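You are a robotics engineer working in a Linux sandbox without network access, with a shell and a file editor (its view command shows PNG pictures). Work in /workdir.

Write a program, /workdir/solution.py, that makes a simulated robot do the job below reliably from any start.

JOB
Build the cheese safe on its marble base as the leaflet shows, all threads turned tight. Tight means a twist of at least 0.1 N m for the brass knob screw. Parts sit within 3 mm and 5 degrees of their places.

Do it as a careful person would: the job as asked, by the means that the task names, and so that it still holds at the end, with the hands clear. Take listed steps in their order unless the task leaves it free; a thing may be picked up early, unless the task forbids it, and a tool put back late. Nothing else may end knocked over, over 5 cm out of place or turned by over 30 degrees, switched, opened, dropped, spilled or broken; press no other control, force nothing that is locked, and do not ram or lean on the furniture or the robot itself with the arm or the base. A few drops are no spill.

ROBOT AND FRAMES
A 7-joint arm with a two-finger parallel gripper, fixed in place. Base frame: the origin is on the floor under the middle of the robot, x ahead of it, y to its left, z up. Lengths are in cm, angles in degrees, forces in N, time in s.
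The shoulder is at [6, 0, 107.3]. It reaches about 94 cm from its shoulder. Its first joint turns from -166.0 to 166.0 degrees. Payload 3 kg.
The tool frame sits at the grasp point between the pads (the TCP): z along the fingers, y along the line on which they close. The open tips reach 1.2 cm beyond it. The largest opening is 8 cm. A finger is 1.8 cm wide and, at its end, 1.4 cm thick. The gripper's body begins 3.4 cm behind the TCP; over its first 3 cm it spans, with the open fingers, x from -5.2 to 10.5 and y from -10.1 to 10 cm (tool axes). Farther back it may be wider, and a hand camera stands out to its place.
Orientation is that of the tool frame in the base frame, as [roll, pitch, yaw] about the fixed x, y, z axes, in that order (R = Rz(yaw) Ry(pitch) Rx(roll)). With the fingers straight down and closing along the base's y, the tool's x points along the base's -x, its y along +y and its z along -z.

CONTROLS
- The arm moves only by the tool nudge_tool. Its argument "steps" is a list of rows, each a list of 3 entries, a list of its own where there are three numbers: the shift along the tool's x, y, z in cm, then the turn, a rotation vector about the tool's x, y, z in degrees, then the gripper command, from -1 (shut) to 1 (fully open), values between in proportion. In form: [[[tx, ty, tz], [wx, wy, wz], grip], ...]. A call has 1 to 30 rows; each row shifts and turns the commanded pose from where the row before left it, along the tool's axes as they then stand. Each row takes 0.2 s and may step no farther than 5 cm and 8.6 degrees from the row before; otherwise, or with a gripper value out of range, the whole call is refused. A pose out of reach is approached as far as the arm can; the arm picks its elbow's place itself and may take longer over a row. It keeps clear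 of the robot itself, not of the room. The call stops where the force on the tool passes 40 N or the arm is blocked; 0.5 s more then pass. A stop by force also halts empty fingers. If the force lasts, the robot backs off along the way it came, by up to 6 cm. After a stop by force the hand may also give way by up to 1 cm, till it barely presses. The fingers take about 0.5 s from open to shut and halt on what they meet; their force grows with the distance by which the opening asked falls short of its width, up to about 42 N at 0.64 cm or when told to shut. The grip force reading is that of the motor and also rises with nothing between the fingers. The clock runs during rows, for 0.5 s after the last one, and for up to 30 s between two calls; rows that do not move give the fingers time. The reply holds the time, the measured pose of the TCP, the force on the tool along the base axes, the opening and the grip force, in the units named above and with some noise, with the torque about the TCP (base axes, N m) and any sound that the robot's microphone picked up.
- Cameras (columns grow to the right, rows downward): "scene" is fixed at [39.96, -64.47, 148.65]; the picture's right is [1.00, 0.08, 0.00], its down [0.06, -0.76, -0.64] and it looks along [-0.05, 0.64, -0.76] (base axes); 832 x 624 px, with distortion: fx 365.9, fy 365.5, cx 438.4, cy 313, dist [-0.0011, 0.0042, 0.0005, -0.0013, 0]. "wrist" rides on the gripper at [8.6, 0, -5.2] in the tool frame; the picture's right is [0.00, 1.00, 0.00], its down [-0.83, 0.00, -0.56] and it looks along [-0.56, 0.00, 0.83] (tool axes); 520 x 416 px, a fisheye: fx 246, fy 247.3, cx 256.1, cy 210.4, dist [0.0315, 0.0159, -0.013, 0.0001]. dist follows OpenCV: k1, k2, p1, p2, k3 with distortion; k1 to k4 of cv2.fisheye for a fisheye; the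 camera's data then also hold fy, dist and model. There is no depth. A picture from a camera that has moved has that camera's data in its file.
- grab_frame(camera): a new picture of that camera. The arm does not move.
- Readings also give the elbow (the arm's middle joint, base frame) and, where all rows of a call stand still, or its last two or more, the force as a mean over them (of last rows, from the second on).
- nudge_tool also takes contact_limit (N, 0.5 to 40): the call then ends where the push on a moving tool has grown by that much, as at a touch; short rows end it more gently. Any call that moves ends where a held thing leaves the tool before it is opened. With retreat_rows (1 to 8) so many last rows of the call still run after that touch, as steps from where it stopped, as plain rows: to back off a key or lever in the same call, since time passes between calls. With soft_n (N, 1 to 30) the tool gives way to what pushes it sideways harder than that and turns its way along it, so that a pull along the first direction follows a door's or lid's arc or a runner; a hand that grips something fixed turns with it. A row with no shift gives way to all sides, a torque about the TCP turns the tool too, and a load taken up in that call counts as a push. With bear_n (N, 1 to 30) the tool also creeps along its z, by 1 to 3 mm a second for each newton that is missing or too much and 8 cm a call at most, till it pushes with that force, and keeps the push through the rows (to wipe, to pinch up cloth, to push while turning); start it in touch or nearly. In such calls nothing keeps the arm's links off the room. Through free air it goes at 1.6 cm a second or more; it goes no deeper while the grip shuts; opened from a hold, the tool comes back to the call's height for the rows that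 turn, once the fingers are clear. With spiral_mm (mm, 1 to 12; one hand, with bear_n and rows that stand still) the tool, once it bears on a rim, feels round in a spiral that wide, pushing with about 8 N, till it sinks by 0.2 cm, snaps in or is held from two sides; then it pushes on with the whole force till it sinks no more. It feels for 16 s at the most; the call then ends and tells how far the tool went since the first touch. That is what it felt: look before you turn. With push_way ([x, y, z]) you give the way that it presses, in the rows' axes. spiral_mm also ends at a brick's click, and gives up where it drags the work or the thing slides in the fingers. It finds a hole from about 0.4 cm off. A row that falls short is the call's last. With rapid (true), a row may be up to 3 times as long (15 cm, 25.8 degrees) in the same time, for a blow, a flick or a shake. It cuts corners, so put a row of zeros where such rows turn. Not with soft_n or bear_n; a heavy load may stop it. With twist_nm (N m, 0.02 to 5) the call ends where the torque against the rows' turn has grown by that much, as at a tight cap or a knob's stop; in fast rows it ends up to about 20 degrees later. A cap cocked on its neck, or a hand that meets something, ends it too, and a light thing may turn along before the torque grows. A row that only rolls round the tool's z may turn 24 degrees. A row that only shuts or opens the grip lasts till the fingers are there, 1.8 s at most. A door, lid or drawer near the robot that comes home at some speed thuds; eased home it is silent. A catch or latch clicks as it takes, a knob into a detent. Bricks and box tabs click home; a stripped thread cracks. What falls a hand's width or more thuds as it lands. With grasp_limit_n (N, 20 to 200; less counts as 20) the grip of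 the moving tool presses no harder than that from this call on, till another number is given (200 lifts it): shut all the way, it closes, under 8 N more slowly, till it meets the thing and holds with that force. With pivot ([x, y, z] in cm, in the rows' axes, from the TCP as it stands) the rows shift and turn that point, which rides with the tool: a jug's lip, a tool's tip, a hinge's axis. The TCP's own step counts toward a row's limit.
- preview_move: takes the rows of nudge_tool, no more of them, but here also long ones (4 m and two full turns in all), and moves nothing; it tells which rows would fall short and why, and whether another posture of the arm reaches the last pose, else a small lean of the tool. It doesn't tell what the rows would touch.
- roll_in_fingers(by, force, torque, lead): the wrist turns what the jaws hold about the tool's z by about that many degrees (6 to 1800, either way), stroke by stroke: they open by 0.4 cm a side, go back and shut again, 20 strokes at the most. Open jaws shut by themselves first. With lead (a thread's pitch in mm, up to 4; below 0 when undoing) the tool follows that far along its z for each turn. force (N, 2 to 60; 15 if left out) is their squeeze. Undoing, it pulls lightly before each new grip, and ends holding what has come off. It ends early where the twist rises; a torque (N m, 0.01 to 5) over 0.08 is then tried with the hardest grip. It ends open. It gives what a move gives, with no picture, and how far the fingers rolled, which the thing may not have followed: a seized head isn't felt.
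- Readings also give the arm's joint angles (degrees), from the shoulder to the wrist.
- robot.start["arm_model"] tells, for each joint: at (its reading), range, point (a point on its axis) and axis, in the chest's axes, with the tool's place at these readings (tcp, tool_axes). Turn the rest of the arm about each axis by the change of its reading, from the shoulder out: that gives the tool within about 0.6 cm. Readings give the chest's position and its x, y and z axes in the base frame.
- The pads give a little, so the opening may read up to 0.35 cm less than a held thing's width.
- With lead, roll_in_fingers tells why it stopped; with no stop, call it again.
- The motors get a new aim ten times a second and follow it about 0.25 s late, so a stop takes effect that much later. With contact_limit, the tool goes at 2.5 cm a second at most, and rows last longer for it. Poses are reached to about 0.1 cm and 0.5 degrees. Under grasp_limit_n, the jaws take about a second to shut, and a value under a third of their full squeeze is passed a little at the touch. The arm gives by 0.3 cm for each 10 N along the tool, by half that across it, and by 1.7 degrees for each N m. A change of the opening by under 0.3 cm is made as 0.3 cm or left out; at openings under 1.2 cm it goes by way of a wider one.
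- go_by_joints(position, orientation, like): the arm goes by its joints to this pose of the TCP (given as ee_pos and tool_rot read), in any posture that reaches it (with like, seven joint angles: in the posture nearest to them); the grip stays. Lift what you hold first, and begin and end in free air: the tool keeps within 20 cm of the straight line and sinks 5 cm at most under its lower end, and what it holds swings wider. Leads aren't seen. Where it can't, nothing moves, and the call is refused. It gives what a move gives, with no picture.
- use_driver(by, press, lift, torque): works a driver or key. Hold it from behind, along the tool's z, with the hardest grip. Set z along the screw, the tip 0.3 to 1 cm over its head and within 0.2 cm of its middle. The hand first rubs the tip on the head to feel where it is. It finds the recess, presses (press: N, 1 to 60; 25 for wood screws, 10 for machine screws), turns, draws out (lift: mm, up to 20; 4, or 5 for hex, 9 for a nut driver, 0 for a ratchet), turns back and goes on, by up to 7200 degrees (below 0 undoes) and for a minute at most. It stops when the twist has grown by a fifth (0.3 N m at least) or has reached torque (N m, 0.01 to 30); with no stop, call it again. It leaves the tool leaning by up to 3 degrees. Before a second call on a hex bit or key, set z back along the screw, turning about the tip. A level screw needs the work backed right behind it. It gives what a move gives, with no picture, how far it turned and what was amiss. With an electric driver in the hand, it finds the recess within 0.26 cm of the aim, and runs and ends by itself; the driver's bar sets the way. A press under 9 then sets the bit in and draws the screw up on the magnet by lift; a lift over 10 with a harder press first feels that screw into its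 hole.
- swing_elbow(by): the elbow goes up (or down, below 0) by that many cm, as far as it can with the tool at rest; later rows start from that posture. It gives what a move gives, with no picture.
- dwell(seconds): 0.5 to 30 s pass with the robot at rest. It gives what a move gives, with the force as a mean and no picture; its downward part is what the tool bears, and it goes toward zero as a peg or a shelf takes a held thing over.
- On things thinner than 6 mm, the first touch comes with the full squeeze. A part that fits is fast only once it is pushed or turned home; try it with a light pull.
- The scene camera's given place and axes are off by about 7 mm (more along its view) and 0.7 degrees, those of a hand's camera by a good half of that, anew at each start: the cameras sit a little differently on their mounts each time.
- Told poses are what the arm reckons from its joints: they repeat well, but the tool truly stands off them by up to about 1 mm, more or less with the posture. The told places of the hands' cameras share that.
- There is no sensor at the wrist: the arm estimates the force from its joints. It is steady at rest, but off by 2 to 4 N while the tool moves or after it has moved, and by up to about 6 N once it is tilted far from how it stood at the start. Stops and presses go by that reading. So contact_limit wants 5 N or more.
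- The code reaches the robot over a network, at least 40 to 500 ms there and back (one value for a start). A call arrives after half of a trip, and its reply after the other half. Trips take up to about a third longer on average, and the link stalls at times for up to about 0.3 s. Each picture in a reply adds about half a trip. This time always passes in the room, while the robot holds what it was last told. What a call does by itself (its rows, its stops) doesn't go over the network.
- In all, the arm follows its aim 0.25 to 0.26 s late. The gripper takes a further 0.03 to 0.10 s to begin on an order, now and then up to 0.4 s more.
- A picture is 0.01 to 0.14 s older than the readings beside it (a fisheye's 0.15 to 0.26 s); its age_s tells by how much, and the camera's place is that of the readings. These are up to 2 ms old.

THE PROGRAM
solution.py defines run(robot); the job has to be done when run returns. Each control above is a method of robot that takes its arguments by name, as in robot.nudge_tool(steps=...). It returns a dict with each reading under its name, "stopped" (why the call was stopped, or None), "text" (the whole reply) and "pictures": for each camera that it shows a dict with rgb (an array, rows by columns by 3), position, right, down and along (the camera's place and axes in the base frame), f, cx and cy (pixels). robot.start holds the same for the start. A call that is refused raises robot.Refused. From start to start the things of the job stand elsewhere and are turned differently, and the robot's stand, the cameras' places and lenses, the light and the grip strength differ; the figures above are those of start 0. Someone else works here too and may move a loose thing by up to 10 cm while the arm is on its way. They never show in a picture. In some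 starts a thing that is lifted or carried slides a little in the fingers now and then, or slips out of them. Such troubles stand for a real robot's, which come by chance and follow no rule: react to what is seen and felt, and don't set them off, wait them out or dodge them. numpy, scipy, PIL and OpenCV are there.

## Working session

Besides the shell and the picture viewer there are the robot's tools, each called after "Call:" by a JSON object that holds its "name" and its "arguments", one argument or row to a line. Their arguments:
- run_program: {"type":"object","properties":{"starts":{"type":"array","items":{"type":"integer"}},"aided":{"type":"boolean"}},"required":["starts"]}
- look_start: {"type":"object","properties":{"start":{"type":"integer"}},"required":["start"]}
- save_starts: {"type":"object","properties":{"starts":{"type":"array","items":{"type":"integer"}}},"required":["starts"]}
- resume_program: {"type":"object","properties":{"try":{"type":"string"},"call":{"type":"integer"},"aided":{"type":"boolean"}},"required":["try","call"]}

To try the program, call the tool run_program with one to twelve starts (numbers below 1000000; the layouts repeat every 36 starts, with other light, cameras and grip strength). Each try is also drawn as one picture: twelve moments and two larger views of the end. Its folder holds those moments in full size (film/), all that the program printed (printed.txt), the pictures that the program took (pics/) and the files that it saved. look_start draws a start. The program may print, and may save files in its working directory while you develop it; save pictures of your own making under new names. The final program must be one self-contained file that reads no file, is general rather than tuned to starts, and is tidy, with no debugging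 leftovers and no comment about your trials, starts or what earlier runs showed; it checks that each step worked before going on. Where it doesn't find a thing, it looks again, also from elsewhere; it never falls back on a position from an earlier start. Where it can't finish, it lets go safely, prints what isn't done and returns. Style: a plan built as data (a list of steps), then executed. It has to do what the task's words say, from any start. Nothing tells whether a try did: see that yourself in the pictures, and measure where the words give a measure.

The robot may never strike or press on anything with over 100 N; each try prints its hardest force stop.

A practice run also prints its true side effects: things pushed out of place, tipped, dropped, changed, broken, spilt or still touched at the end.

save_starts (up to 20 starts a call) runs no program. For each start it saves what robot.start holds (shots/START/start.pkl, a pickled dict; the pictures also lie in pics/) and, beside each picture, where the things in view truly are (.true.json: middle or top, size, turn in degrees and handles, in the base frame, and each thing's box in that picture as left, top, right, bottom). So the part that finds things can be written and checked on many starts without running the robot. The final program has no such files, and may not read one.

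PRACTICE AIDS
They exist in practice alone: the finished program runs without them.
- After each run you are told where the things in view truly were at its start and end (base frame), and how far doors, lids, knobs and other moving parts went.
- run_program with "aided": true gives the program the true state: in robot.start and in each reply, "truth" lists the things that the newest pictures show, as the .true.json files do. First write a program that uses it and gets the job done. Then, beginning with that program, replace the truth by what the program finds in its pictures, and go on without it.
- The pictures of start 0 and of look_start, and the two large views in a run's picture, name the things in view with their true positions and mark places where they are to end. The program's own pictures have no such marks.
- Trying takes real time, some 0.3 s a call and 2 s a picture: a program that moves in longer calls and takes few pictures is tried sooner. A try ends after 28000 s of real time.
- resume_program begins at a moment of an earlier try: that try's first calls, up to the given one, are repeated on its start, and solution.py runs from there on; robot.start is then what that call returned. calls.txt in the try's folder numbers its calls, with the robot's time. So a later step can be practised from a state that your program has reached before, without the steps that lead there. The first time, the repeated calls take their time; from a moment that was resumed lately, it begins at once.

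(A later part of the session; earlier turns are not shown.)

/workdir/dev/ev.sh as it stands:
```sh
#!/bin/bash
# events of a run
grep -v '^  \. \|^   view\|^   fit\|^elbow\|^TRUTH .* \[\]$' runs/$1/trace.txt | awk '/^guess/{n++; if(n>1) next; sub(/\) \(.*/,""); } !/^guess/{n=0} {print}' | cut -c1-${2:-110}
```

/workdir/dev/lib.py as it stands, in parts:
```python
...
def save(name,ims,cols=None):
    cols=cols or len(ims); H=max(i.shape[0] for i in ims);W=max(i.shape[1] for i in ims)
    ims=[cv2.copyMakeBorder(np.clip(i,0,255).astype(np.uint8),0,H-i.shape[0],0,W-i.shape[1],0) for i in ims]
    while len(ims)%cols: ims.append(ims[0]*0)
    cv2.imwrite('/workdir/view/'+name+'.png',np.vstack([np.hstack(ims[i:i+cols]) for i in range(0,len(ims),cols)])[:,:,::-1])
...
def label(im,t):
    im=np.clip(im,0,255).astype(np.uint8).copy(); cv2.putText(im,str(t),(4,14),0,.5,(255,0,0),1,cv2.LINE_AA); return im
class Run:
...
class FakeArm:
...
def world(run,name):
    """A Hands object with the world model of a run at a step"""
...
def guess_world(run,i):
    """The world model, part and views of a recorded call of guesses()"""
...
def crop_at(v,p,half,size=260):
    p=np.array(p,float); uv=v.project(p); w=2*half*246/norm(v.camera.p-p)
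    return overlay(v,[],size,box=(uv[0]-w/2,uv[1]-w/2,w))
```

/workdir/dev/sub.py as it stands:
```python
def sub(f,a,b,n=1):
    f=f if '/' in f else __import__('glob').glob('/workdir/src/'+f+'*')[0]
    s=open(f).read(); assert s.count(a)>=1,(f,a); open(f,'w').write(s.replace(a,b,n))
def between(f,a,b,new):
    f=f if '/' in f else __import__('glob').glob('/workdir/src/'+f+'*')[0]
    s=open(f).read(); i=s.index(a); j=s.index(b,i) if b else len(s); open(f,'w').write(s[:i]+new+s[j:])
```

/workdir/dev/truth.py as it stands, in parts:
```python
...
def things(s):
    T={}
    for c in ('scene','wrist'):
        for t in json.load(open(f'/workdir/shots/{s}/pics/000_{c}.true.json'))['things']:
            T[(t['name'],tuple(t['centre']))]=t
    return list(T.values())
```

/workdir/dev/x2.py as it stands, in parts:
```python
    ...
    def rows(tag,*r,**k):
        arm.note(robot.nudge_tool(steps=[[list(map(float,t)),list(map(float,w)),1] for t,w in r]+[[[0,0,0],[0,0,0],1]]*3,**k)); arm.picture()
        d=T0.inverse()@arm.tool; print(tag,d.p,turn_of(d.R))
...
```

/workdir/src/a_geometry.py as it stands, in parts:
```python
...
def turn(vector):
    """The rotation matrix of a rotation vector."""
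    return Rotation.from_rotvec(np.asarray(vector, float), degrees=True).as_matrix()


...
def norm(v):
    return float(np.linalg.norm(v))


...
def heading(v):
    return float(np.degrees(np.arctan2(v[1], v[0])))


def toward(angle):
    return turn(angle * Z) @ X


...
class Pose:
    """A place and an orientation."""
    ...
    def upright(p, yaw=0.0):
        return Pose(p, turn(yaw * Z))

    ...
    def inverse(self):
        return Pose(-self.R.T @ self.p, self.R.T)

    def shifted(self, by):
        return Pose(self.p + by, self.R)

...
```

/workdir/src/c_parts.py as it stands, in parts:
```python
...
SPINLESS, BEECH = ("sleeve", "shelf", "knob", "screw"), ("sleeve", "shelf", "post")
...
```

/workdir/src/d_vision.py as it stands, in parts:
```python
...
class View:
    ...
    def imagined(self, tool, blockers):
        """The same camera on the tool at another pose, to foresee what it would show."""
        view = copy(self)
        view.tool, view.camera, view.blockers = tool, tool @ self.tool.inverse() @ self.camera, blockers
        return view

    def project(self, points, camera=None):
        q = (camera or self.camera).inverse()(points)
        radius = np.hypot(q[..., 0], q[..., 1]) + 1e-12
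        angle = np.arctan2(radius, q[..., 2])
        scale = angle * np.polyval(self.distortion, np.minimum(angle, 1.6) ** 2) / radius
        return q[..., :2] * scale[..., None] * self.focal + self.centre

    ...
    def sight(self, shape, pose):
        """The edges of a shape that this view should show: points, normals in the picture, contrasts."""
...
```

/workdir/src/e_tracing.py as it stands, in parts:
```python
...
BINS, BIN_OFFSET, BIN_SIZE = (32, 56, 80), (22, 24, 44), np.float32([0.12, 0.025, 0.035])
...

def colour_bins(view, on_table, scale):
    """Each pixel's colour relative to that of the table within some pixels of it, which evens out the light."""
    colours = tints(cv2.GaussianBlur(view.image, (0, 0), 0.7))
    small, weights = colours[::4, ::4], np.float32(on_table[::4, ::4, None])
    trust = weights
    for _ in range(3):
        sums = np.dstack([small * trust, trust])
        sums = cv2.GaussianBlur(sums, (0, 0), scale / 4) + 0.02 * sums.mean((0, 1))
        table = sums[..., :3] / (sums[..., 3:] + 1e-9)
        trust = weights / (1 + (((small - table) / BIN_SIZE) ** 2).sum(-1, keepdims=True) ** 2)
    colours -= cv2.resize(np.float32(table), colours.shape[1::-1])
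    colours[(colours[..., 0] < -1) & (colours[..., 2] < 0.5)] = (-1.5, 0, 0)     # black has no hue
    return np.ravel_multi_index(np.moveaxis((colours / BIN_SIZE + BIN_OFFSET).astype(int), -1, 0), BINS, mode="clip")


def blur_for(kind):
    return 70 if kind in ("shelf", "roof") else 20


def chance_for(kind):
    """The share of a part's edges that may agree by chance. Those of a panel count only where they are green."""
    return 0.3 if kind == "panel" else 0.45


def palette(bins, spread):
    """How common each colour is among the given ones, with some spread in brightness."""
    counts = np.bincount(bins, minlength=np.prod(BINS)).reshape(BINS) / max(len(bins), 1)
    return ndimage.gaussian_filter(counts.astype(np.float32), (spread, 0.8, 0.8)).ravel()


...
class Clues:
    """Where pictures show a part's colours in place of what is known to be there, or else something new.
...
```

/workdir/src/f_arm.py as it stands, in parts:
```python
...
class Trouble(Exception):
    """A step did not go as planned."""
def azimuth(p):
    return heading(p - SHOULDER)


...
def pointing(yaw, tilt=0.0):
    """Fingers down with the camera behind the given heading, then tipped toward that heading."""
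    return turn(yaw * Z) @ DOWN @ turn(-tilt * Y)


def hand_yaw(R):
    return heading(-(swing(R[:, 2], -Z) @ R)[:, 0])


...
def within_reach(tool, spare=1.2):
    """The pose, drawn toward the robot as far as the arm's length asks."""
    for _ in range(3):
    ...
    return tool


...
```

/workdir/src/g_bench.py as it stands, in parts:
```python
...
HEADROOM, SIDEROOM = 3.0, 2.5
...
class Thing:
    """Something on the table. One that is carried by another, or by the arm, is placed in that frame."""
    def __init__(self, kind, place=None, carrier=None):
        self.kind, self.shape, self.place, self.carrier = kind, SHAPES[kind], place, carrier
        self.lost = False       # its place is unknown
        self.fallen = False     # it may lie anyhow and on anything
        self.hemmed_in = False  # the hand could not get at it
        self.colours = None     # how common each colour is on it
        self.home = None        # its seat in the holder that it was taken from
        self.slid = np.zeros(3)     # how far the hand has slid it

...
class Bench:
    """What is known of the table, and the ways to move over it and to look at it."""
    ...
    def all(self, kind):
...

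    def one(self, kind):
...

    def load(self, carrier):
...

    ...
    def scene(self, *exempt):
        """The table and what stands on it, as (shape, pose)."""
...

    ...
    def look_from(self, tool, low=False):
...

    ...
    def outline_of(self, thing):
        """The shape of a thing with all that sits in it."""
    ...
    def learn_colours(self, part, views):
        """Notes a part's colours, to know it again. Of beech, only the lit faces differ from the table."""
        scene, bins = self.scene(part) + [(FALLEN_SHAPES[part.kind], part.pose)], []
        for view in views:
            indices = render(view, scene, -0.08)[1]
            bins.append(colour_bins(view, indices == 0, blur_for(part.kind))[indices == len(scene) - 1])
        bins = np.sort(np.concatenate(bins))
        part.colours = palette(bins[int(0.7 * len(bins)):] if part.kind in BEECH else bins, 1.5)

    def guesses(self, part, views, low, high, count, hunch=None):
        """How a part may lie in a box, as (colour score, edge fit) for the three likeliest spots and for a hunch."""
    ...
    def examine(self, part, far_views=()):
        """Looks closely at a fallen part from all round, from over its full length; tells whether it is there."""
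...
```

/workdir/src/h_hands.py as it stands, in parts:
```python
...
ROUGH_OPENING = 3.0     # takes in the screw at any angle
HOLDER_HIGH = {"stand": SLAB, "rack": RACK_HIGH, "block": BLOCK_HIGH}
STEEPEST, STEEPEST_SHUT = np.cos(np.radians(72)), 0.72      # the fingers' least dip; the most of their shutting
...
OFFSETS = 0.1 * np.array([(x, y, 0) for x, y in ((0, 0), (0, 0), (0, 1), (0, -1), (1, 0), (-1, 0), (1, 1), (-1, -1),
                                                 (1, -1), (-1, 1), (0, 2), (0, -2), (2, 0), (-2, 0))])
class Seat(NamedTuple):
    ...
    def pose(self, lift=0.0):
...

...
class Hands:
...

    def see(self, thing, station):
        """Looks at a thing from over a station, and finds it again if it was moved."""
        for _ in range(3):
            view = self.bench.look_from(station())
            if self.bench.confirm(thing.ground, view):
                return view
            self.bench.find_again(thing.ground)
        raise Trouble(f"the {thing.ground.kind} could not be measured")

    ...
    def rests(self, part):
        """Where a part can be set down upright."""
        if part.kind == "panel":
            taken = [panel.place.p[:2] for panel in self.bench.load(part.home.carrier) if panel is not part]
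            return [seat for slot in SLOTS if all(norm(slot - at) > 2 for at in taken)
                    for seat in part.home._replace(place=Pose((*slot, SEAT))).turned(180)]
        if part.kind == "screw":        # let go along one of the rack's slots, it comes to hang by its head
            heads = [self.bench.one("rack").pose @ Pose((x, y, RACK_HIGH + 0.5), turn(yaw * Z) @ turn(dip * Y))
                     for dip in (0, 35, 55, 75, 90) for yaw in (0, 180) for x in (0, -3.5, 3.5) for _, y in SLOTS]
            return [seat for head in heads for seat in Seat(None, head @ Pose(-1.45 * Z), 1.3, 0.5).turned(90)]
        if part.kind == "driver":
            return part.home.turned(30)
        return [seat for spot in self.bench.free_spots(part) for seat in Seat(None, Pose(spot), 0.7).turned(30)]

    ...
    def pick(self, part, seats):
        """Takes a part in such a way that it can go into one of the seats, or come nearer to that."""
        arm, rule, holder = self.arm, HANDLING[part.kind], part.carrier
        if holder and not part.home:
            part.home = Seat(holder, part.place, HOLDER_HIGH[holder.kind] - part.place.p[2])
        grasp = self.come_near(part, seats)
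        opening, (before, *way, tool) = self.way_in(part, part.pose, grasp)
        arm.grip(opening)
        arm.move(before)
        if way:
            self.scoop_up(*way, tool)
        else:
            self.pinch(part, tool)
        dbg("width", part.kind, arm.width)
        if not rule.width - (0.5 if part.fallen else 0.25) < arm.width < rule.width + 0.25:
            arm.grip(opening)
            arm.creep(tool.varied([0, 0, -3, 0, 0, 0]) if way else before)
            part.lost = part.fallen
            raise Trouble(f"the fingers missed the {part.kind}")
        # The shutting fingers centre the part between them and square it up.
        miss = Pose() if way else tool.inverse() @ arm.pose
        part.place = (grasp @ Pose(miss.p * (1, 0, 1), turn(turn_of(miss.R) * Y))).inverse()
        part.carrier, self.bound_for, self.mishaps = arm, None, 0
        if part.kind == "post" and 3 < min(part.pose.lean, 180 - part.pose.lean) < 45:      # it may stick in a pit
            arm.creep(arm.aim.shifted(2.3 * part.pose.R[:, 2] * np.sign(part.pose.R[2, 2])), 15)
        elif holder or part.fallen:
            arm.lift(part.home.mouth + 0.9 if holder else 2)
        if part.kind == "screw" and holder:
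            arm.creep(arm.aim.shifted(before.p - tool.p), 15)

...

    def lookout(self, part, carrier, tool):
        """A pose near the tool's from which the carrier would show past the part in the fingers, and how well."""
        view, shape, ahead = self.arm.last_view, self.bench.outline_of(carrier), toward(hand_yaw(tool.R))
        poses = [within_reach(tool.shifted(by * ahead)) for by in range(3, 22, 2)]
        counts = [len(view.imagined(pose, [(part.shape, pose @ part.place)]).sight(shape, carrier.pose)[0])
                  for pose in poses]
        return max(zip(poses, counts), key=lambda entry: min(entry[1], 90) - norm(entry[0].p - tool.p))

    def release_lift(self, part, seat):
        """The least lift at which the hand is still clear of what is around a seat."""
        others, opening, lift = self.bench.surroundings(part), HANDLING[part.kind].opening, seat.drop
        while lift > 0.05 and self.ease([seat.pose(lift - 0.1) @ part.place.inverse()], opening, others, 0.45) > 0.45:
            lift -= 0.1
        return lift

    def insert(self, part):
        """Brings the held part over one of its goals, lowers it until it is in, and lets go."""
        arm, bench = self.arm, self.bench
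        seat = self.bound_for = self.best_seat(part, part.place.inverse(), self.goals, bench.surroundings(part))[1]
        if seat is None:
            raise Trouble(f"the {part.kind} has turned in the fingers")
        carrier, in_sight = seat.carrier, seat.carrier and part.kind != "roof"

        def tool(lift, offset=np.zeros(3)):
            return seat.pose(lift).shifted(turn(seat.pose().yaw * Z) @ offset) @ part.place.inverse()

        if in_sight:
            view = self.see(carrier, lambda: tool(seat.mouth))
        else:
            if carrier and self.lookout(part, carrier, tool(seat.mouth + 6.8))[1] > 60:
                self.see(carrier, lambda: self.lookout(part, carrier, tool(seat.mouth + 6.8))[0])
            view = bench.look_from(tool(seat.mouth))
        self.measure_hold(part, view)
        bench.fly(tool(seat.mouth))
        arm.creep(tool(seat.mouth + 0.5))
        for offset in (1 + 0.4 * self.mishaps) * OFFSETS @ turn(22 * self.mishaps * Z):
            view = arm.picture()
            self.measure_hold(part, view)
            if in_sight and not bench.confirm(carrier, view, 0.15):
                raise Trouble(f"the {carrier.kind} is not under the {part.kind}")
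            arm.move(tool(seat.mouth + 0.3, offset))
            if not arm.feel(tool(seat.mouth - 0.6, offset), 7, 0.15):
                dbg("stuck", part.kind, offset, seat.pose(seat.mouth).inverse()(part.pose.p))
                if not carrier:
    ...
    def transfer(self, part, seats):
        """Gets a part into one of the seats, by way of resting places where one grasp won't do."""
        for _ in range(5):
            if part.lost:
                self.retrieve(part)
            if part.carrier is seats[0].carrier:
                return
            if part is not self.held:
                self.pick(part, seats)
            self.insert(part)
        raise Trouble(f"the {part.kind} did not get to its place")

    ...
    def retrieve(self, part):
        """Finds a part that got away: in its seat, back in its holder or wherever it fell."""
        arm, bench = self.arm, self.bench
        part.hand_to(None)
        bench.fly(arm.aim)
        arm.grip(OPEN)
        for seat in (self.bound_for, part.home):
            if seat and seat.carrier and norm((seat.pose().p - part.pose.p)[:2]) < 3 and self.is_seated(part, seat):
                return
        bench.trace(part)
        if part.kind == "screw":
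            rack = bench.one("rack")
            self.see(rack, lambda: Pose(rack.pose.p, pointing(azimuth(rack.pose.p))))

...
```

```bash
cd /workdir && bash dev/ev.sh 058_start34 140 | awk '/STEP run the screw/{f=1} f' | head -44; echo ======; bash dev/ev.sh 058_start35 140 | awk '/STEP tighten/{f=1} f' | head -30
```

```text
STEP run the screw into the knob call 418 cpu 200
WILL DROP after 49.56
grasp screw yaw 90.0 tilt 10.0 (0.36, 10.0, 0.0) [0.   0.   2.76] to base 0.0
width screw 0.96
FORCED DROP screw [48.65 39.81 90.42]
TROUBLE run the screw into the knob it slipped out of the fingers (forced)
SNAP run the screw into the knob#23 call 458
TRACE screw [48.65 39.81 74.31]
guess screw (0.63, 0.52) 276 [48.64 38.82 74.78] 179.13 (0.52, 0.48, 0.61, 0.53, 0.49
TRUTH screw [([49.1, 38.6, 74.4], 50.0, 77)]
rough 0.0 None
make way base [-8.49  8.49  0.  ] -1.05 -0.05
slide base [-8.49  8.49  0.  ] 1.0 0.0
MOVED base [39.7 45.3 82.1] -> [35.3 50.  82.1] calls 499 500
MOVED base [35.3 50.  82.1] -> [32.2 53.2 82.1] calls 500 501
guess screw (0.5, 0.51) 136 [49.75 38.95 74.74] 179.64 (0.51, 0.32, 0.52, 0.48, 0.24, 0.55
TRUTH screw [([49.1, 38.6, 74.4], 50.0, 77)]
grasp screw yaw 90.0 tilt 160.0 (0.42, 19.69, 179.64) [-0.   -0.9  -0.05] to None 90.0
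width screw 0.29
TROUBLE run the screw into the knob the fingers missed the screw
SNAP run the screw into the knob#24 call 527
TRACE screw [49.75 38.95 74.31]
TRUTH screw [([49.4, 38.1, 74.4], 79.0, 77)]
guess screw (0.64, 0.6) 58 [32.28 43.3  76.75] 19.34 (0.13, 0.03, 0.0, 0.57, 0.6
TRUTH screw [([49.4, 38.1, 74.4], 79.0, 77)]
rough 0.0 None
push screw [0.  1.8 0. ] from [31.91 43.12 76.2 ] toward [31.91 44.12 88.21] [31.91 40.92 88.81]
guess screw (0.14, 0.42) 182 [33.71 42.2  87.89] 49.68 (0.28, 0.3, 0.23, 0.42, 0.25, -0.08
TRUTH screw [([49.4, 38.1, 74.4], 79.0, 77)]
TROUBLE run the screw into the knob the screw went astray
SNAP run the screw into the knob#25 call 576
TRACE screw [31.93 44.14 74.31]
TRUTH screw [([49.4, 38.1, 74.4], 79.0, 77)]
guess screw (0.64, 0.43) 33 [31.96 43.29 76.51] 29.05 (0.14, -0.0, 0.0, 0.06, 0.43
TRUTH screw [([49.4, 38.1, 74.4], 79.0, 77)]
rough 0.0 None
TROUBLE run the screw into the knob the hand cannot get at the screw
SNAP run the screw into the knob#26 call 611
rough 0.0 None
TROUBLE run the screw into the knob the hand cannot get at the screw
SNAP run the screw into the knob#27 call 613
rough 0.0 None
TROUBLE run the screw into the knob the hand cannot get at the screw
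SNAP run the screw into the knob#28 call 615
======
STEP tighten the screw call 493 cpu 152
WILL DROP after 10.12
grasp driver yaw 90.0 tilt 0.0 (0.99, 1.17, 1.17) [ 0.   0.  17.7] to block 0.0
width driver 3.15
FORCED DROP driver [69.09 26.28 81.54]
TROUBLE tighten the screw it slipped out of the fingers (forced)
SNAP tighten the screw#24 call 512
TRACE driver [69.09 26.28 74.37]
TRUTH driver [([72.8, 36.6, 75.5], -107.0, 0)]
guess driver (0.5, 0.82) 488 [72.71 36.34 75.29] 86.91 (0.7, 0.78, 0.82
TRUTH driver [([72.8, 36.6, 75.5], -107.0, 0)]
push driver [-0.7  -2.19  0.  ] from [72.72 36.43 75.33] toward [72.27 35.   75.59] [75.88 47.51 76.04]
MOVED driver [72.8 36.6 75.6] -> [72.1 34.5 75.6] calls 534 535
guess driver (0.46, 0.69) 278 [72.   34.29 75.4 ] 86.28 (0.4, 0.39, 0.39, 0.69
TRUTH driver [([72.1, 34.4, 75.5], -108.0, 0)]
grasp driver yaw 90.0 tilt 75.0 (0.04, 23.46, 86.45) [-0.   -1.05 17.64] to None 90.0
width driver 3.25
stuck driver [0. 0. 0.] [-0.01  0.15 -0.03]
guess driver (0.41, 0.79) 285 [70.25  2.31 75.33] 86.43 (0.39, 0.79, 0.69, 0.75
TRUTH driver [([70.3, 2.3, 75.5], 120.0, 0)]
push driver [-1.14  2.    0.  ] from [70.25  2.32 75.31] toward [69.51  3.62 75.59] [76.17 -8.1  76.12]
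MOVED driver [70.3  2.3 75.5] -> [69.6  3.6 75.5] calls 580 581
guess driver (0.42, 0.71) 280 [69.55  3.62 75.46] 86.18 (0.61, 0.45, 0.71, 0.71
TRUTH driver [([69.6, 3.6, 75.5], 119.0, 0)]
grasp driver yaw -0.0 tilt 70.0 (0.99, 16.8, 86.18) [-0.42  0.   16.65] to block 0.0
width driver 3.33
find again block
find block [(1.72, array([66.79, 19.43, 74.07]))]
find again block
find block [(1.72, array([66.78, 19.45, 74.07]))]
```

```bash
cd /workdir && awk '/width driver 3.33/{f=1} f' runs/058_start35/trace.txt | head -12 | cut -c1-170; for s in 25 33; do echo == $s; awk '/STEP tighten/{f=1} f' runs/058_start$s/trace.txt | grep -v "^  \. \|^   view\|fallen\|^guess\|^TRUTH\|^MOVED" | cut -c1-150 | awk '/^grasp driver/{g++} g>1' | head -22; done; grep -h "screw colour" runs/0[3-5]*/trace.txt | sort | uniq -c
```

```text
width driver 3.33
  . 602 1856.9 [72.57, -1.88, 78.23] [-175.0, -16.4, 116.6] [0.55, 0.59, -1.1]  3.33 
  . 603 1864.0 [72.1, 14.86, 94.27] [-178.4, 40.8, -152.7] [0.0, -2.3, -1.5]  3.33 
  . 604 1868.2 [67.92, 22.49, 98.16] [179.2, 69.9, -109.2] [2.02, -2.84, -1.97]  3.33 
   view 160 call 605
   fit 396  block [160] q0.00 n0 [0. 0. 0. 0. 0. 0.] | [66.97 19.9  74.07] -18.06 T [0.17 0.4  0.12] -0 tilt 0
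find again block
  . 606 1875.6 [60.52, 25.88, 91.83] [-180.0, -6.3, -160.6] [0.2, 0.6, -1.9]  3.33 
  . 607 1879.0 [60.44, 25.92, 106.09] [179.9, -8.3, -162.0] [-0.45, 0.18, 0.42]  3.33 
   view 161 call 608
  . 609 1886.6 [75.3, 23.66, 97.68] [-179.9, -8.1, 178.6] [-0.2, 0.6, -1.2]  3.33 
  . 610 1889.4 [75.51, 22.72, 106.05] [179.9, -8.3, 178.1] [0.21, 2.26, -0.08]  3.33 
== 25
grasp driver yaw 90.0 tilt 0.0 (0.99, 1.52, 1.52) [ 0.   0.  17.7] to block 0.0
   fit 404  block [134] q0.86 n114 [ 0.03  0.06 -0.01  0.    0.   -0.01] | [66.18  8.14 73.97] -41.33 T [-0.02  0.14  0.02] -0 tilt 0
   fit 405  block [135] q0.84 n118 [-0.02 -0.02 -0.01  0.    0.   -0.  ] | [66.16  8.12 73.96] -41.33 T [-0.04  0.12  0.01] -0 tilt 0
width driver 3.16
   fit 406  base [136] q0.87 n236 [ 0.01 -0.04 -0.02  0.    0.   -0.08] | [44.1  38.39 73.95] 39.23 T [-0.   -0.01 -0.07] 90 tilt 0
   fit 407 held driver [136] q0.68 n81 [ 0.04 -0.   -0.    0.08 -0.26 -0.  ] | [44.02 38.37 94.28] 0.2 T [-0.09  0.49 -0.02] 97 tilt 86
   fit 408 held driver [137] q0.69 n81 [ 0.02  0.   -0.    0.02 -0.09 -0.  ] | [44.09 38.35 91.98] 0.22 T [-0.04  0.47 -0.02] 97 tilt 86
   fit 409  base [137] q0.84 n225 [ 0.02 -0.   -0.03  0.    0.    0.1 ] | [44.11 38.39 73.94] 39.33 T [ 0.01 -0.01 -0.08] 90 tilt 0
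driven 88.0 the twist has grown -0.03
STEP put the screwdriver back call 518 cpu 180
   fit 410  block [138] q0.98 n83 [-0.01 -0.03 -0.01  0.    0.   -0.06] | [66.16  8.09 73.97] -41.39 T [-0.04  0.09  0.02] -0 tilt 0
   fit 411 held driver [138] q0.69 n81 [-0.    0.02 -0.    0.05  0.01  0.  ] | [68.25 10.43 81.51] -40.91 T [ 0.27  0.32 -0.09] 100 tilt 86
   fit 412 held driver [139] q0.73 n81 [-0.    0.   -0.    0.01  0.01  0.  ] | [68.18 10.4  79.02] -41.39 T [ 0.31  0.4  -0.08] 101 tilt 86
   fit 413  block [139] q1.00 n83 [-0.02 -0.02 -0.01  0.    0.    0.05] | [66.14  8.07 73.97] -41.34 T [-0.06  0.07  0.02] -0 tilt 0
down driver [0. 0. 0.] 0.0 0.02
   fit 414  driver [140] q0.71 n84 [-0.18 -0.1  -0.03 -0.75  3.14 -0.02] | [67.95 10.21 74.44] -41.41 T [ 0.31  0.35 -0.07] 113 tilt 84
STEP push its block back call 530 cpu 182
STEP take the hand away call 530 cpu 182
END cpu 182
== 33
grasp driver yaw 90.0 tilt 0.0 (0.99, 2.89, 2.89) [ 0.   0.  17.7] to block 0.0
   fit 748  block [200] q0.84 n114 [ 0.03  0.01 -0.    0.    0.    0.03] | [73.72 16.67 74.02] -45.63 T [0.02 0.07 0.07] 0 tilt 0
   fit 749  block [201] q0.85 n115 [-0.02 -0.   -0.01  0.    0.   -0.02] | [73.69 16.66 74.02] -45.65 T [-0.01  0.06  0.07] 0 tilt 0
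width driver 3.14
   fit 750  base [202] q0.80 n236 [-0.01 -0.03 -0.01  0.    0.    0.  ] | [56.74 50.89 74.01] 46.67 T [ 0.04  0.09 -0.01] 91 tilt 0
   fit 751 held driver [202] q0.67 n81 [ 0.09 -0.03 -0.   -0.03 -0.3  -0.  ] | [56.87 50.98 94.24] 0.02 T [ 0.01  0.45 -0.06] 89 tilt 87
   fit 752 held driver [203] q0.63 n81 [ 0.04  0.01  0.    0.04 -0.12 -0.  ] | [56.85 51.   91.97] -0.0 T [ 0.06  0.45 -0.03] 89 tilt 87
   fit 753  base [203] q0.75 n226 [ 0.02  0.01 -0.01  0.    0.   -0.03] | [56.76 50.9  74.01] 46.64 T [ 0.06  0.1  -0.02] 91 tilt 0
driven 270.0 the bit has left its recess -0.11
   fit 754 held driver [204] q0.62 n80 [-0.08  0.01 -0.    0.04  0.22 -0.  ] | [56.7  50.92 92.03] 0.05 T [-0.01  0.47 -0.07] 98 tilt 87
   fit 755  base [204] q0.77 n226 [-0.    0.01 -0.02  0.    0.   -0.01] | [56.76 50.91 74.01] 46.64 T [ 0.06  0.11 -0.02] 91 tilt 0
driven 57.0 the twist has grown -0.04
STEP put the screwdriver back call 734 cpu 445
   fit 756  block [205] q0.99 n83 [ 0.03 -0.06  0.    0.    0.   -0.55] | [73.72 16.61 74.02] -46.2 T [0.02 0.01 0.07] -0 tilt 0
   fit 757 held driver [205] q0.70 n80 [-0.05 -0.01 -0.    0.01  0.13  0.  ] | [75.71 18.67 81.47] -46.08 T [ 0.34  0.28 -0.03] 97 tilt 86
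   fit 758 held driver [206] q0.68 n80 [-0.01  0.    0.    0.02  0.04 -0.  ] | [75.78 18.64 79.  ] -46.08 T [0.32 0.34 0.  ] 97 tilt 86
   fit 759  block [206] q1.00 n83 [ 0.01  0.01 -0.    0.    0.   -0.08] | [73.72 16.62 74.02] -46.29 T [0.02 0.02 0.07] -0 tilt 0
down driver [0. 0. 0.] 0.0 -0.03
   fit 760  driver [207] q0.68 n81 [-0.02 -0.11 -0.05 -0.37 -1.64  0.01] | [75.87 18.58 74.47] -46.29 T [ 0.37  0.34 -0.03] 69 tilt 88
STEP push its block back call 746 cpu 446
STEP take the hand away call 746 cpu 446
END cpu 446
      1 screw colour 0.0
      1 screw colour 0.23
      1 screw colour 0.5
```

```bash
cd /workdir && python3 - <<'E'
import sys; sys.path.insert(0,'dev')
from sub import *
between('h','''    def lookout(self''','''    def release_lift''','''    def points_seen(self, part, carrier, tool):
        """How much of a carrier would show past the part in the fingers."""
        view = self.arm.last_view.imagined(tool, [(part.shape, tool @ part.place)])
        return len(view.sight(self.bench.outline_of(carrier), carrier.pose)[0])

    def lookout(self, part, carrier, tool):
        """A pose near the tool's from which the carrier would show, and how much of it."""
        poses = [within_reach(tool.shifted(by * toward(hand_yaw(tool.R)))) for by in range(3, 22, 2)]
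        return max(((pose, self.points_seen(part, carrier, pose)) for pose in poses),
                   key=lambda entry: min(entry[1], 90) - norm(entry[0].p - tool.p))

''')
sub('h','''        carrier, in_sight = seat.carrier, seat.carrier and part.kind != "roof"

        def tool(lift, offset=np.zeros(3)):
            return seat.pose(lift).shifted(turn(seat.pose().yaw * Z) @ offset) @ part.place.inverse()

        if in_sight:
''','''        carrier = seat.carrier
        spread = (3 if part.kind == "driver" and part.fallen else 1) * (1 + 0.4 * self.mishaps)

        def tool(lift, offset=np.zeros(3)):
            return seat.pose(lift).shifted(turn(seat.pose().yaw * Z) @ offset) @ part.place.inverse()

        in_sight = carrier and part.kind != "roof" and all(
            self.points_seen(part, carrier, tool(seat.mouth + over)) > 35 for over in (0.5, HEADROOM))
        if in_sight:
''')
sub('h','(1 + 0.4 * self.mishaps) * OFFSETS @','spread * OFFSETS @')
sub('h','''            if part is not self.held:
                self.pick(part, seats)''','''            if part is not self.held:
                if part.fallen and part.kind in SET_BLIND:
                    self.see(self.bench.one(SET_BLIND[part.kind]))
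                self.pick(part, seats)''')
sub('h','''        if part.kind == "screw":
            rack = bench.one("rack")
            self.see(rack, lambda: Pose(rack.pose.p, pointing(azimuth(rack.pose.p))))
''','')
sub('h','''HOLDER_HIGH = ''','''SET_BLIND = {"screw": "rack", "driver": "block"}      # holders that hardly show while such a fallen part is put in
HOLDER_HIGH = ''')
sub('h','''    def see(self, thing, station):
        """Looks at a thing from over a station, and finds it again if it was moved."""
        for _ in range(3):
            view = self.bench.look_from(station())''','''    def see(self, thing, station=None):
        """Looks at a thing from over it or over a station, and finds it again if it was moved."""
        for _ in range(3):
            view = self.bench.look_from(station() if station else Pose(thing.pose.p, pointing(azimuth(thing.pose.p))))''')
sub('h','''            part.lost = part.fallen
            raise Trouble(f"the fingers missed the {part.kind}")''','''            part.misses += 1
            part.lost = part.fallen or part.misses > 1
            raise Trouble(f"the fingers missed the {part.kind}")''')
sub('h','''        part.carrier, self.bound_for, self.mishaps = arm, None, 0''','''        part.carrier, part.misses, self.bound_for, self.mishaps = arm, 0, None, 0''')
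sub('h','''        for seat in (self.bound_for, part.home):
            if seat''','''        for seat in () if part.misses else (self.bound_for, part.home):
            if seat''')
sub('g','''        self.colours = None ''','''        self.misses = 0         # how often in a row the fingers have missed it
        self.colours = None ''')
E
python3 - <<'E'
import pickle
r=pickle.load(open('/workdir/runs/058_start34/rec.pkl','rb'))
for i,g in enumerate(r['guesses']): print(i,g['call'],g['things'][g['part']][0],len(g['views']),g['hunch'] is not None)
E
grep "^guess screw" runs/058_start34/trace.txt | head -8 | cut -c1-200
```

```text
0 120 post 5 False
1 126 post 6 True
2 155 post 3 True
3 368 roof 5 False
4 374 roof 6 True
5 484 screw 10 False
6 490 screw 3 True
7 512 screw 3 True
8 552 screw 10 False
9 558 screw 3 True
10 574 screw 3 True
11 600 screw 10 False
12 606 screw 3 True
guess screw (0.63, 0.52) 276 [48.64 38.82 74.78] 179.13 (0.52, 0.48, 0.61, 0.53, 0.49) (179.0, 77.0, 179.0, 98.0, 90.0)
guess screw (0.53, 0.67) 258 [49.12 38.66 74.42] 78.62 (0.37, 0.6, 0.41, 0.67, 0.56) (180.0, 77.0, 0.0, 79.0, 68.0)
guess screw (0.31, 0.72) 54 [54.93 42.58 75.99] 12.83 (0.41, 0.31, -0.1, 0.72, -0.48) (180.0, 103.0, 180.0, 13.0, 156.0)
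guess screw (0.31, 0.47) 43 [47.86 50.34 76.12] 57.59 (0.22, 0.28, 0.1, 0.47, -0.01) (0.0, 77.0, 0.0, 58.0, 41.0)
guess screw (0.42, 0.52) 119 [48.78 38.2  74.43] 76.73 (0.39, 0.52, 0.54, 0.58, 0.51, 0.61) (179.0, 77.0, 179.0, 112.0, 99.0, 9.0)
guess screw (0.5, 0.51) 136 [49.75 38.95 74.74] 179.64 (0.51, 0.32, 0.52, 0.48, 0.24, 0.55) (180.0, 77.0, 179.0, 74.0, 87.0, 57.0)
guess screw (0.0, 0.27) 180 [47.73 36.86 74.76] 179.67 (0.27, 0.17, 0.19, 0.35, 0.35) (180.0, 77.0, 0.0, 57.0, 36.0)
guess screw (0.64, 0.6) 58 [32.28 43.3  76.75] 19.34 (0.13, 0.03, 0.0, 0.57, 0.6) (180.0, 77.0, 180.0, 109.0, 19.0)
```

```bash
cd /workdir && sed -n 80,95p dev/lib.py; cat > /tmp/t3.py <<'E'
exec(open('/workdir/dev/lib.py').read())
ims=[]
for i in (6,7):
    R,b,part,V,st=guess_world('058_start34',i)
    t=np.array([49.1,38.6,74.4])
    ims+=[label(crop_at(v,t,30,300),i) for v in V[:3]]
    C=Clues(V,b.scene(part),part)
    for v,s in zip(V,C.signs):
        u=v.project(t[None])[0].astype(int); c=s[max(u[1]-30,0):u[1]+30,max(u[0]-30,0):u[0]+30]
        ims.append(cv2.resize(np.uint8(np.dstack([c]*3)*255),(300,300),interpolation=cv2.INTER_NEAREST))
save('t',ims,6)
E
python3 /tmp/t3.py
```

```text
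def guess_world(run,i):
    """The world model, part and views of a recorded call of guesses()"""
    R=Run(run); st=R.rec['guesses'][i]; arm=FakeArm(); arm.mount=Pose(*st['mount']); b=Bench(arm); b.table_z,b.table_tint=st['table'][:2]; b.table=Pose(*st['table'][2])
    b.things=[Thing(k,Pose(*p)) for k,p,_ in st['things']]
    for t,(_,_,c) in zip(b.things,st['things']): t.carrier=None if c is None else arm if c<0 else b.things[c]
    for t,(l,f,c,h) in zip(b.things,st['extra']):
        t.lost,t.fallen=l,f; t.home=h and Seat(b.things[h[0]],Pose(*h[1]),h[2],h[3])
        if c: t.colours=np.zeros(np.prod(BINS),np.float32); t.colours[c[0]]=c[1]
    V=[R.view(j,arm.mount) for j in st['views']]; part=b.things[st['part']]
    for v,e in zip(V,st.get('earlier',[])):
        if e is not None:
            v.earlier=R.view(e,arm.mount); b.memory[part]=[]; v.earlier.image[render(v.earlier,[(part.shape,part.home.pose())],.4)[1]==0]=np.nan
    return R,b,part,V,st
def crop_at(v,p,half,size=260):
    p=np.array(p,float); uv=v.project(p); w=2*half*246/norm(v.camera.p-p)
    return overlay(v,[],size,box=(uv[0]-w/2,uv[1]-w/2,w))
```

View /workdir/view/t.png

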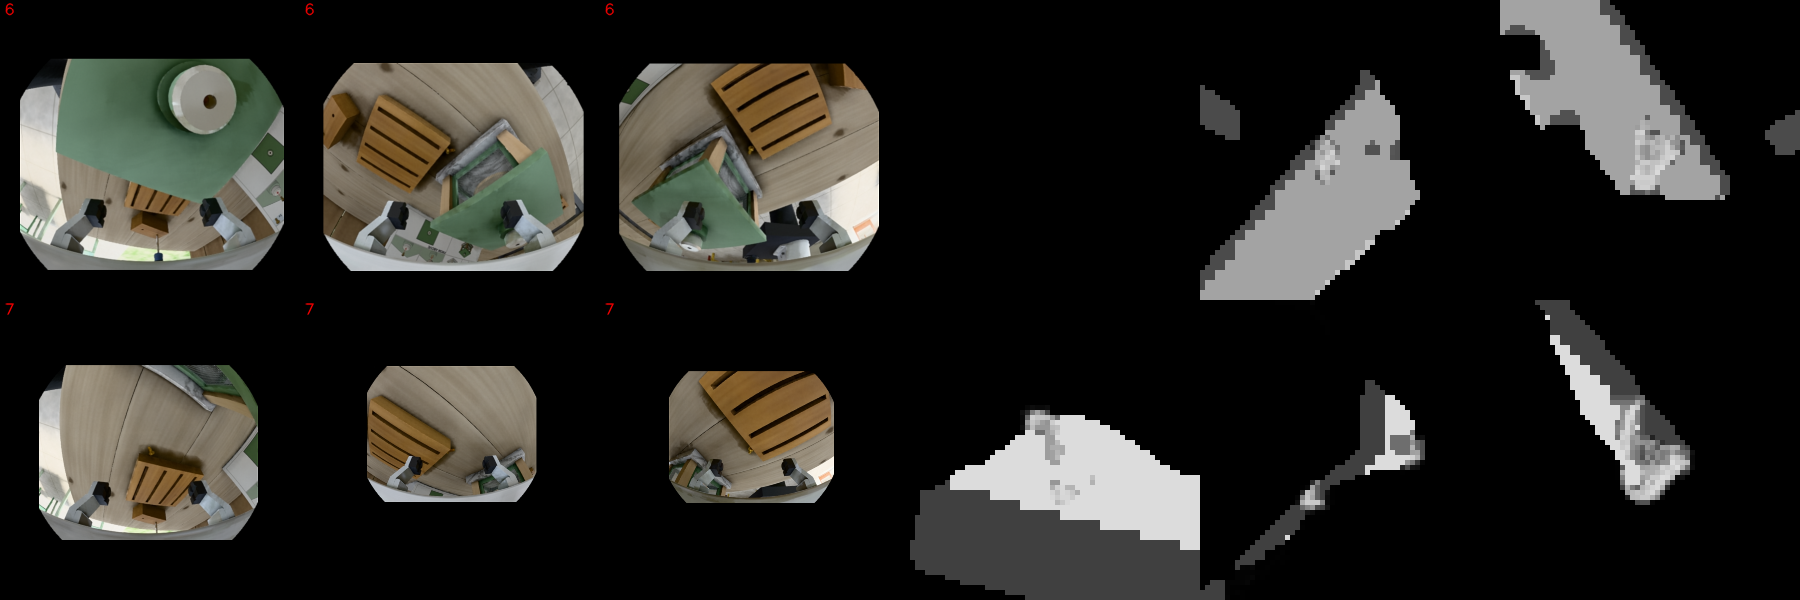

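```bash
cd /workdir && cat > /tmp/t3.py <<'E'
exec(open('/workdir/dev/lib.py').read())
ims=[]
for i in (6,7):
    R,b,part,V,st=guess_world('058_start34',i)
    t=np.array([49.1,38.6,74.4])
    for v in V[:3]:
        if i==6 and v is V[0]: continue
        im=crop_at(v,t,2.5,300); ims.append(label(np.uint8(np.clip(im*2.2,0,255)),i))
k=np.argsort(-part.colours)[:12]; print([(np.unravel_index(j,BINS),round(float(part.colours[j]),3)) for j in k].__repr__().replace('np.int64',''))
save('t',ims,5)
E
python3 /tmp/t3.py; grep -n "def tints" -A8 src/*.py
```

```text
[(((9), (24), (44)), 0.024), (((10), (24), (44)), 0.019), (((8), (24), (44)), 0.019), (((9), (25), (44)), 0.011), (((9), (24), (43)), 0.011), (((9), (23), (44)), 0.011), (((9), (24), (45)), 0.011), (((11), (24), (44)), 0.01), (((7), (24), (44)), 0.01), (((8), (25), (44)), 0.009), (((10), (24), (43)), 0.009), (((10), (24), (45)), 0.009)]
src/e_search.py:6:def tints(rgb):
src/e_search.py-7-    """Brightness, greenness and blueness on a log scale, where light adds a constant to each."""
src/e_search.py-8-    red, green, blue = np.moveaxis(np.log(np.maximum(rgb, 0) + 6), -1, 0)
src/e_search.py-9-    return np.stack([(red + green + blue) / 3, green - red, blue - green], -1)
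src/e_search.py-10-
src/e_search.py-11-
src/e_search.py-12-def materials(view, table_tint):
src/e_search.py-13-    """How much each pixel looks like each material, from 0 to 255, judged against the table's wood."""
src/e_search.py-14-    light, green, blue = np.moveaxis(tints(view.image) - table_tint, -1, 0)
```

View /workdir/view/t.png

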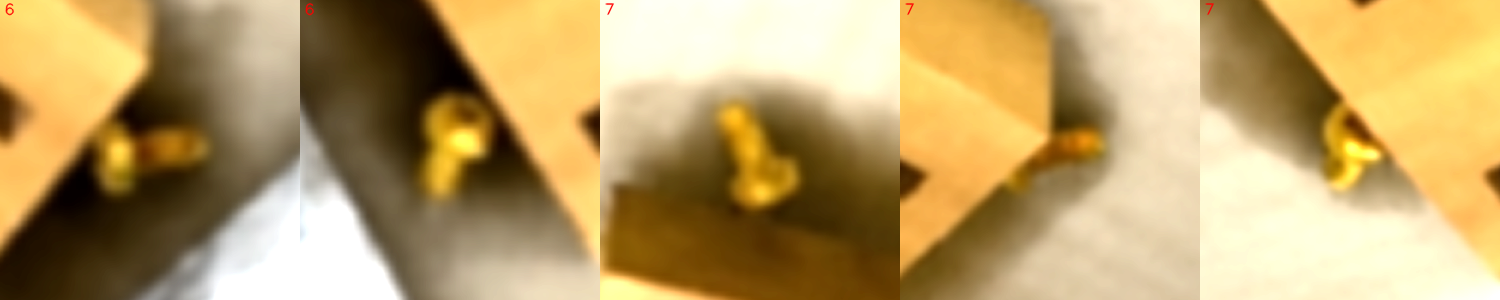

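```bash
cd /workdir && python3 - <<'E'
import sys; sys.path.insert(0,'dev')
from sub import *
sub('e_t','def colour_bins(view, on_table, scale):','def colour_bins(view, on_table, kind):')
sub('e_t','''    """Each pixel's colour relative to that of the table within some pixels of it, which evens out the light."""
''','''    """Each pixel's colour relative to the table's around it, which evens out the light, as suits a kind of part."""
    scale = 70 if kind in ("shelf", "roof") else 20
''')
sub('e_t','''    colours[(colours[..., 0] < -1) & (colours[..., 2] < 0.5)] = (-1.5, 0, 0)     # black has no hue
''','''    if kind != "screw":     # brass keeps its hue in the dark, else only blue does
        colours[(colours[..., 0] < -1) & (colours[..., 2] < 0.5)] = (-1.5, 0, 0)
''')
between('e_t','def blur_for','def chance_for','')
sub('e_t','blur_for(part.kind)','part.kind')
sub('g','blur_for(part.kind)','part.kind')
E
cat > dev/screws.py <<'E'
"""cases(): recorded examine() calls for the screw, with colours learnt anew"""
exec(open('/workdir/dev/lib.py').read())
import os,re
def relearn(run):
    R,b,h=world(run,'run the screw into the knob') if 0 else (Run(run),None,None)
    st=[s for s in R.rec['steps'] if s['name']=='run the screw into the knob'][0]
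    arm=FakeArm(); arm.mount=Pose(*st['mount']); b=Bench(arm); b.table_z,b.table_tint=st['table'][:2]; b.table=Pose(*st['table'][2])
    b.things=[Thing(k,Pose(*p)) for k,p,_ in st['things']]
    for t,(_,_,c) in zip(b.things,st['things']): t.carrier=None if c is None else arm if c<0 else b.things[c]
    F=[f for f in R.rec['fits'] if f[0]=='block' and R.rec['views'][f[2][0][0]]['call']>st['call']][:2]
    b.one('block').pose=Pose.upright([*F[1][6][:2],b.table_z],Pose(F[1][6],F[1][7]).yaw)
    V=[R.view(f[2][0][0],arm.mount) for f in F]; s=b.one('screw'); b.learn_colours(s,V); return s.colours,V,s.pose
def cases(runs=('054_start18','056_start18','057_start23','058_start28','058_start33','058_start34')):
    for run in runs:
        rec=Run(run).rec; col=relearn(run)[0]
        for i,g in enumerate(rec.get('guesses',[])):
            if g['things'][g['part']][0]=='screw' and g['hunch'] is not None:
                R,b,part,V,st=guess_world(run,i); part.colours=col; V=[v for v in V if not v.earlier]
                t=[t for v in V for t in v.truth if 'brass' in t['name']]
                if t and norm(t[0]['centre']-(st['box'][0]+st['box'][1])/2)<2.5: yield f'{run[1:3]}_{run[-2:]}:{i}',b,part,V,st,t[0]
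E
cat > /tmp/t3.py <<'E'
exec(open('/workdir/dev/screws.py').read())
ims=[]
for name,b,part,V,st,t in cases():
    C=Clues(V,b.scene(part),part); c=np.array(t['centre'])
    for v,s in list(zip(V,C.signs))[1:3]:
        u=v.project(c[None])[0].astype(int); w=int(2.2*246/norm(v.camera.p-c)); sl=np.s_[max(u[1]-w,0):u[1]+w,max(u[0]-w,0):u[0]+w]
        if not s[sl].size: ims+=[np.zeros((130,130,3),np.uint8)]*2; continue
        ims.append(label(cv2.resize(np.uint8(np.clip(np.nan_to_num(v.image[sl])*1.8,0,255)),(130,130),interpolation=cv2.INTER_CUBIC),name))
        ims.append(cv2.resize(np.uint8(np.dstack([s[sl]]*3)*255),(130,130),interpolation=cv2.INTER_NEAREST))
save('t',ims,12); print(len(ims)//4)
E
python3 /tmp/t3.py
```

```text
31
```

View /workdir/view/t.png

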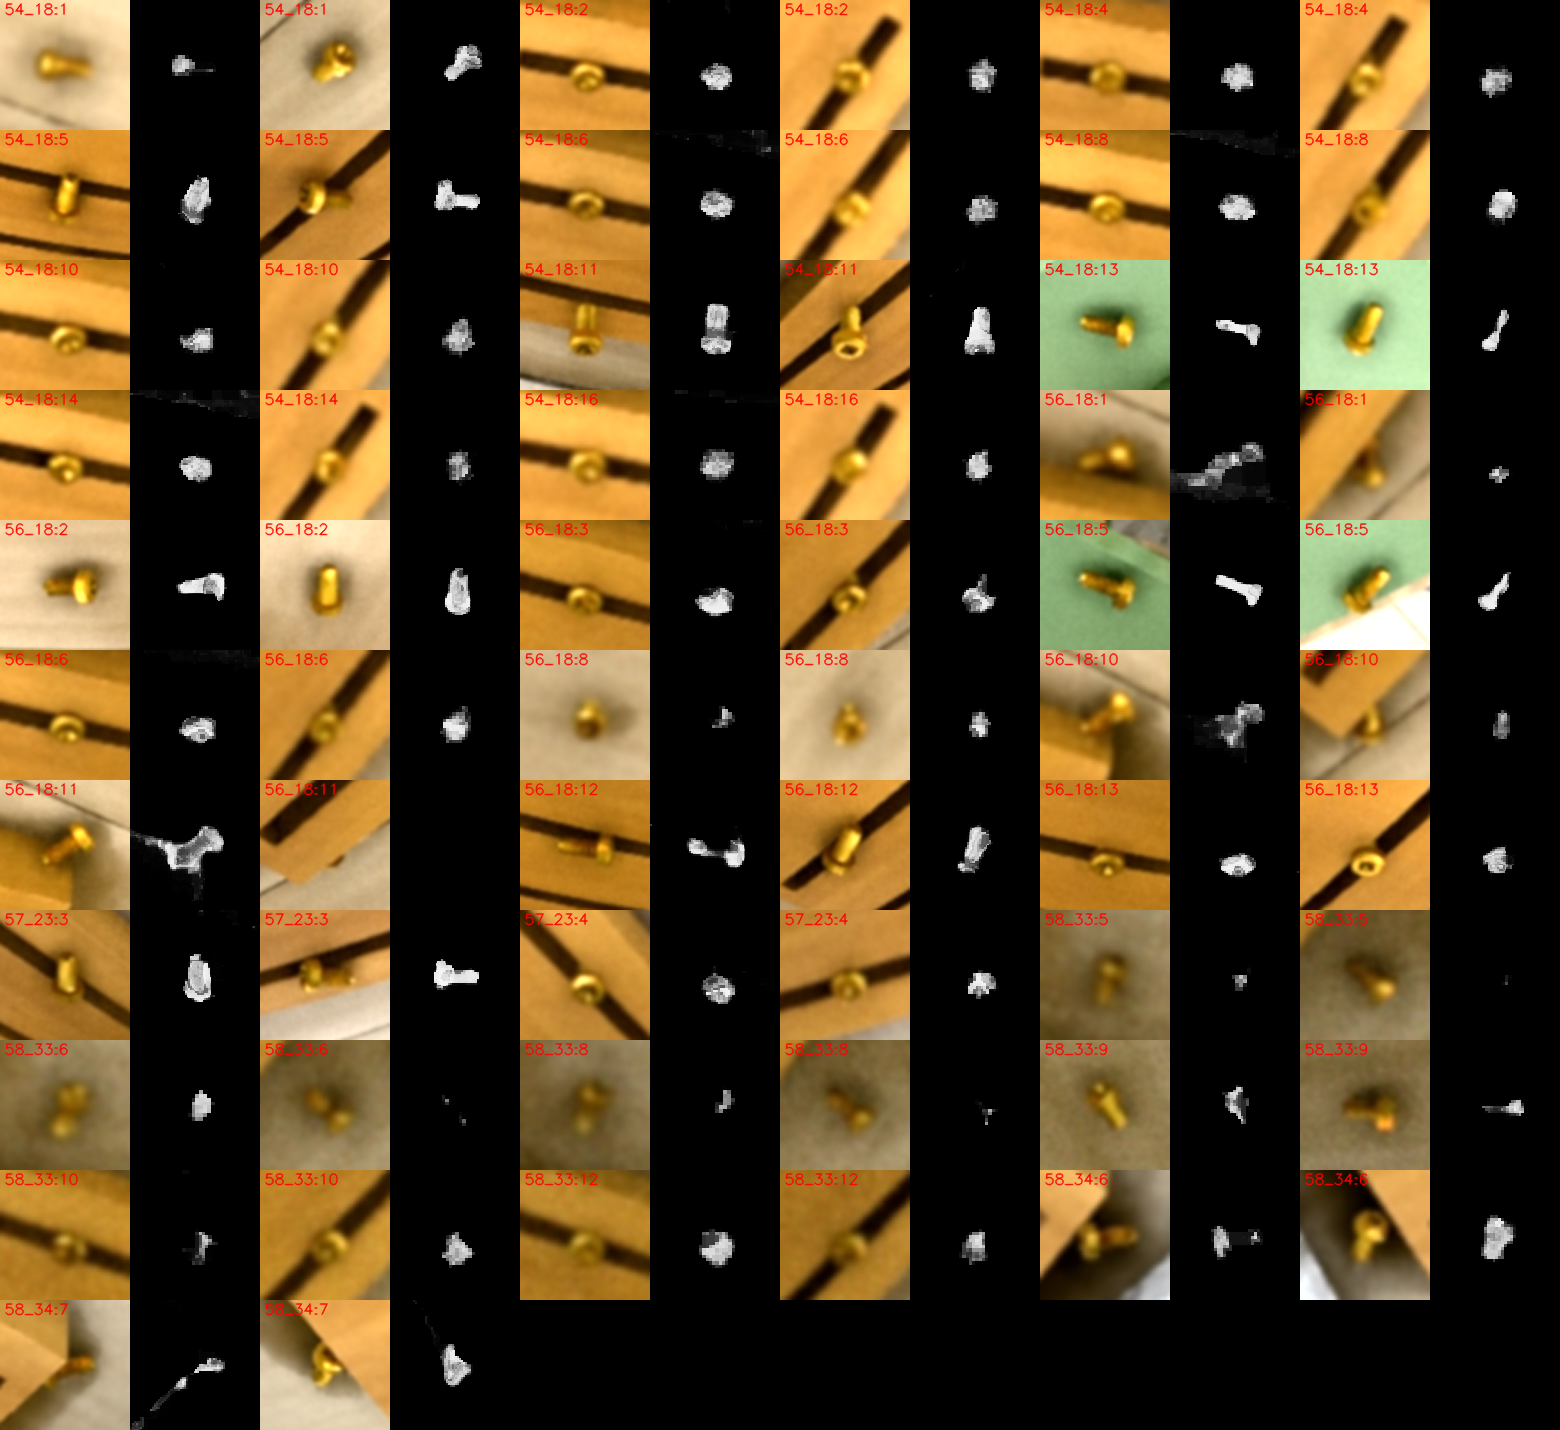

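```bash
cd /workdir && python3 - <<'E'
import sys; sys.path.insert(0,'dev')
from sub import *
sub('g','''        part.colours = palette(bins[int(0.7 * len(bins)):] if part.kind in BEECH else bins, 1.5)''',
'''        if part.kind == "screw":        # it is so small that it blurs into what it lies on
            bins = np.concatenate([faded(bins, share) for share in FADES])
        part.colours = palette(bins[int(0.7 * len(bins)):] if part.kind in BEECH else bins, 1.5)''')
sub('e_t','''def chance_for''','''def faded(bins, share):
    """The colours that lie a share of the way from the table's to the given ones."""
    offsets = np.transpose(np.unravel_index(bins, BINS)) - BIN_OFFSET
    return np.ravel_multi_index(np.round(BIN_OFFSET + share * offsets).astype(int).T, BINS)


FADES = (1, 0.8, 0.6, 0.45)
def chance_for''')
E
cat > dev/t_screw.py <<'E'
exec(open('/workdir/dev/screws.py').read())
FADES=eval(sys.argv[1]); bad=[]; rows=[]
for name,b,part,V,st,t in cases():
    G=b.guesses(part,V,*st['box'],Pose(*st['hunch'])); s,f=max(G,key=lambda e:e[0]+e[1].quality)
    d=f.pose(0.87*Z)-t['centre']; lean=f.pose.lean; tl=abs(min(lean,180-lean)-t['tilt'])
    yaw=abs((heading(f.pose.R[:,2])-t['yaw'])%90-45) if t['tilt']>30 else 45
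    rows.append((norm(d[:2]),s,f.quality))
    if norm(d[:2])>.2 or abs(d[2])>.35 or tl>15 or s+f.quality<.9: bad.append('%s s%.2f q%.2f d%s lean%.0f/%d'%(name,s,f.quality,d.round(2),lean,t['tilt']))
print(FADES,len(rows),'median',np.median(rows,0)); print(*bad,sep='\n')
E
(python3 dev/t_screw.py "(1,)" > /tmp/a.txt 2>&1 &  python3 dev/t_screw.py "(1,.8,.6,.45)" > /tmp/b.txt 2>&1; wait); cat /tmp/a.txt /tmp/b.txt
```

```text
(1,) 31 median [0.085 0.479 0.717]
56_18:10 s0.34 q0.60 d[-0.37  0.12 -0.64] lean18/114
56_18:11 s0.39 q0.55 d[ 0.04  0.23 -0.26] lean88/114
58_33:5 s0.19 q0.47 d[-0.22 -0.47  0.35] lean180/77
58_33:8 s0.23 q0.67 d[ 0.01 -0.    0.07] lean76/77
(1, 0.8, 0.6, 0.45) 31 median [0.082 0.454 0.713]
54_18:13 s0.39 q0.78 d[ 0.58 -0.11 -0.78] lean180/77
56_18:10 s0.32 q0.59 d[-0.37  0.03 -0.46] lean13/114
56_18:11 s0.35 q0.49 d[-0.66  0.17 -0.34] lean77/114
58_33:12 s0.43 q0.53 d[-0.   -0.07  1.26] lean179/0
```

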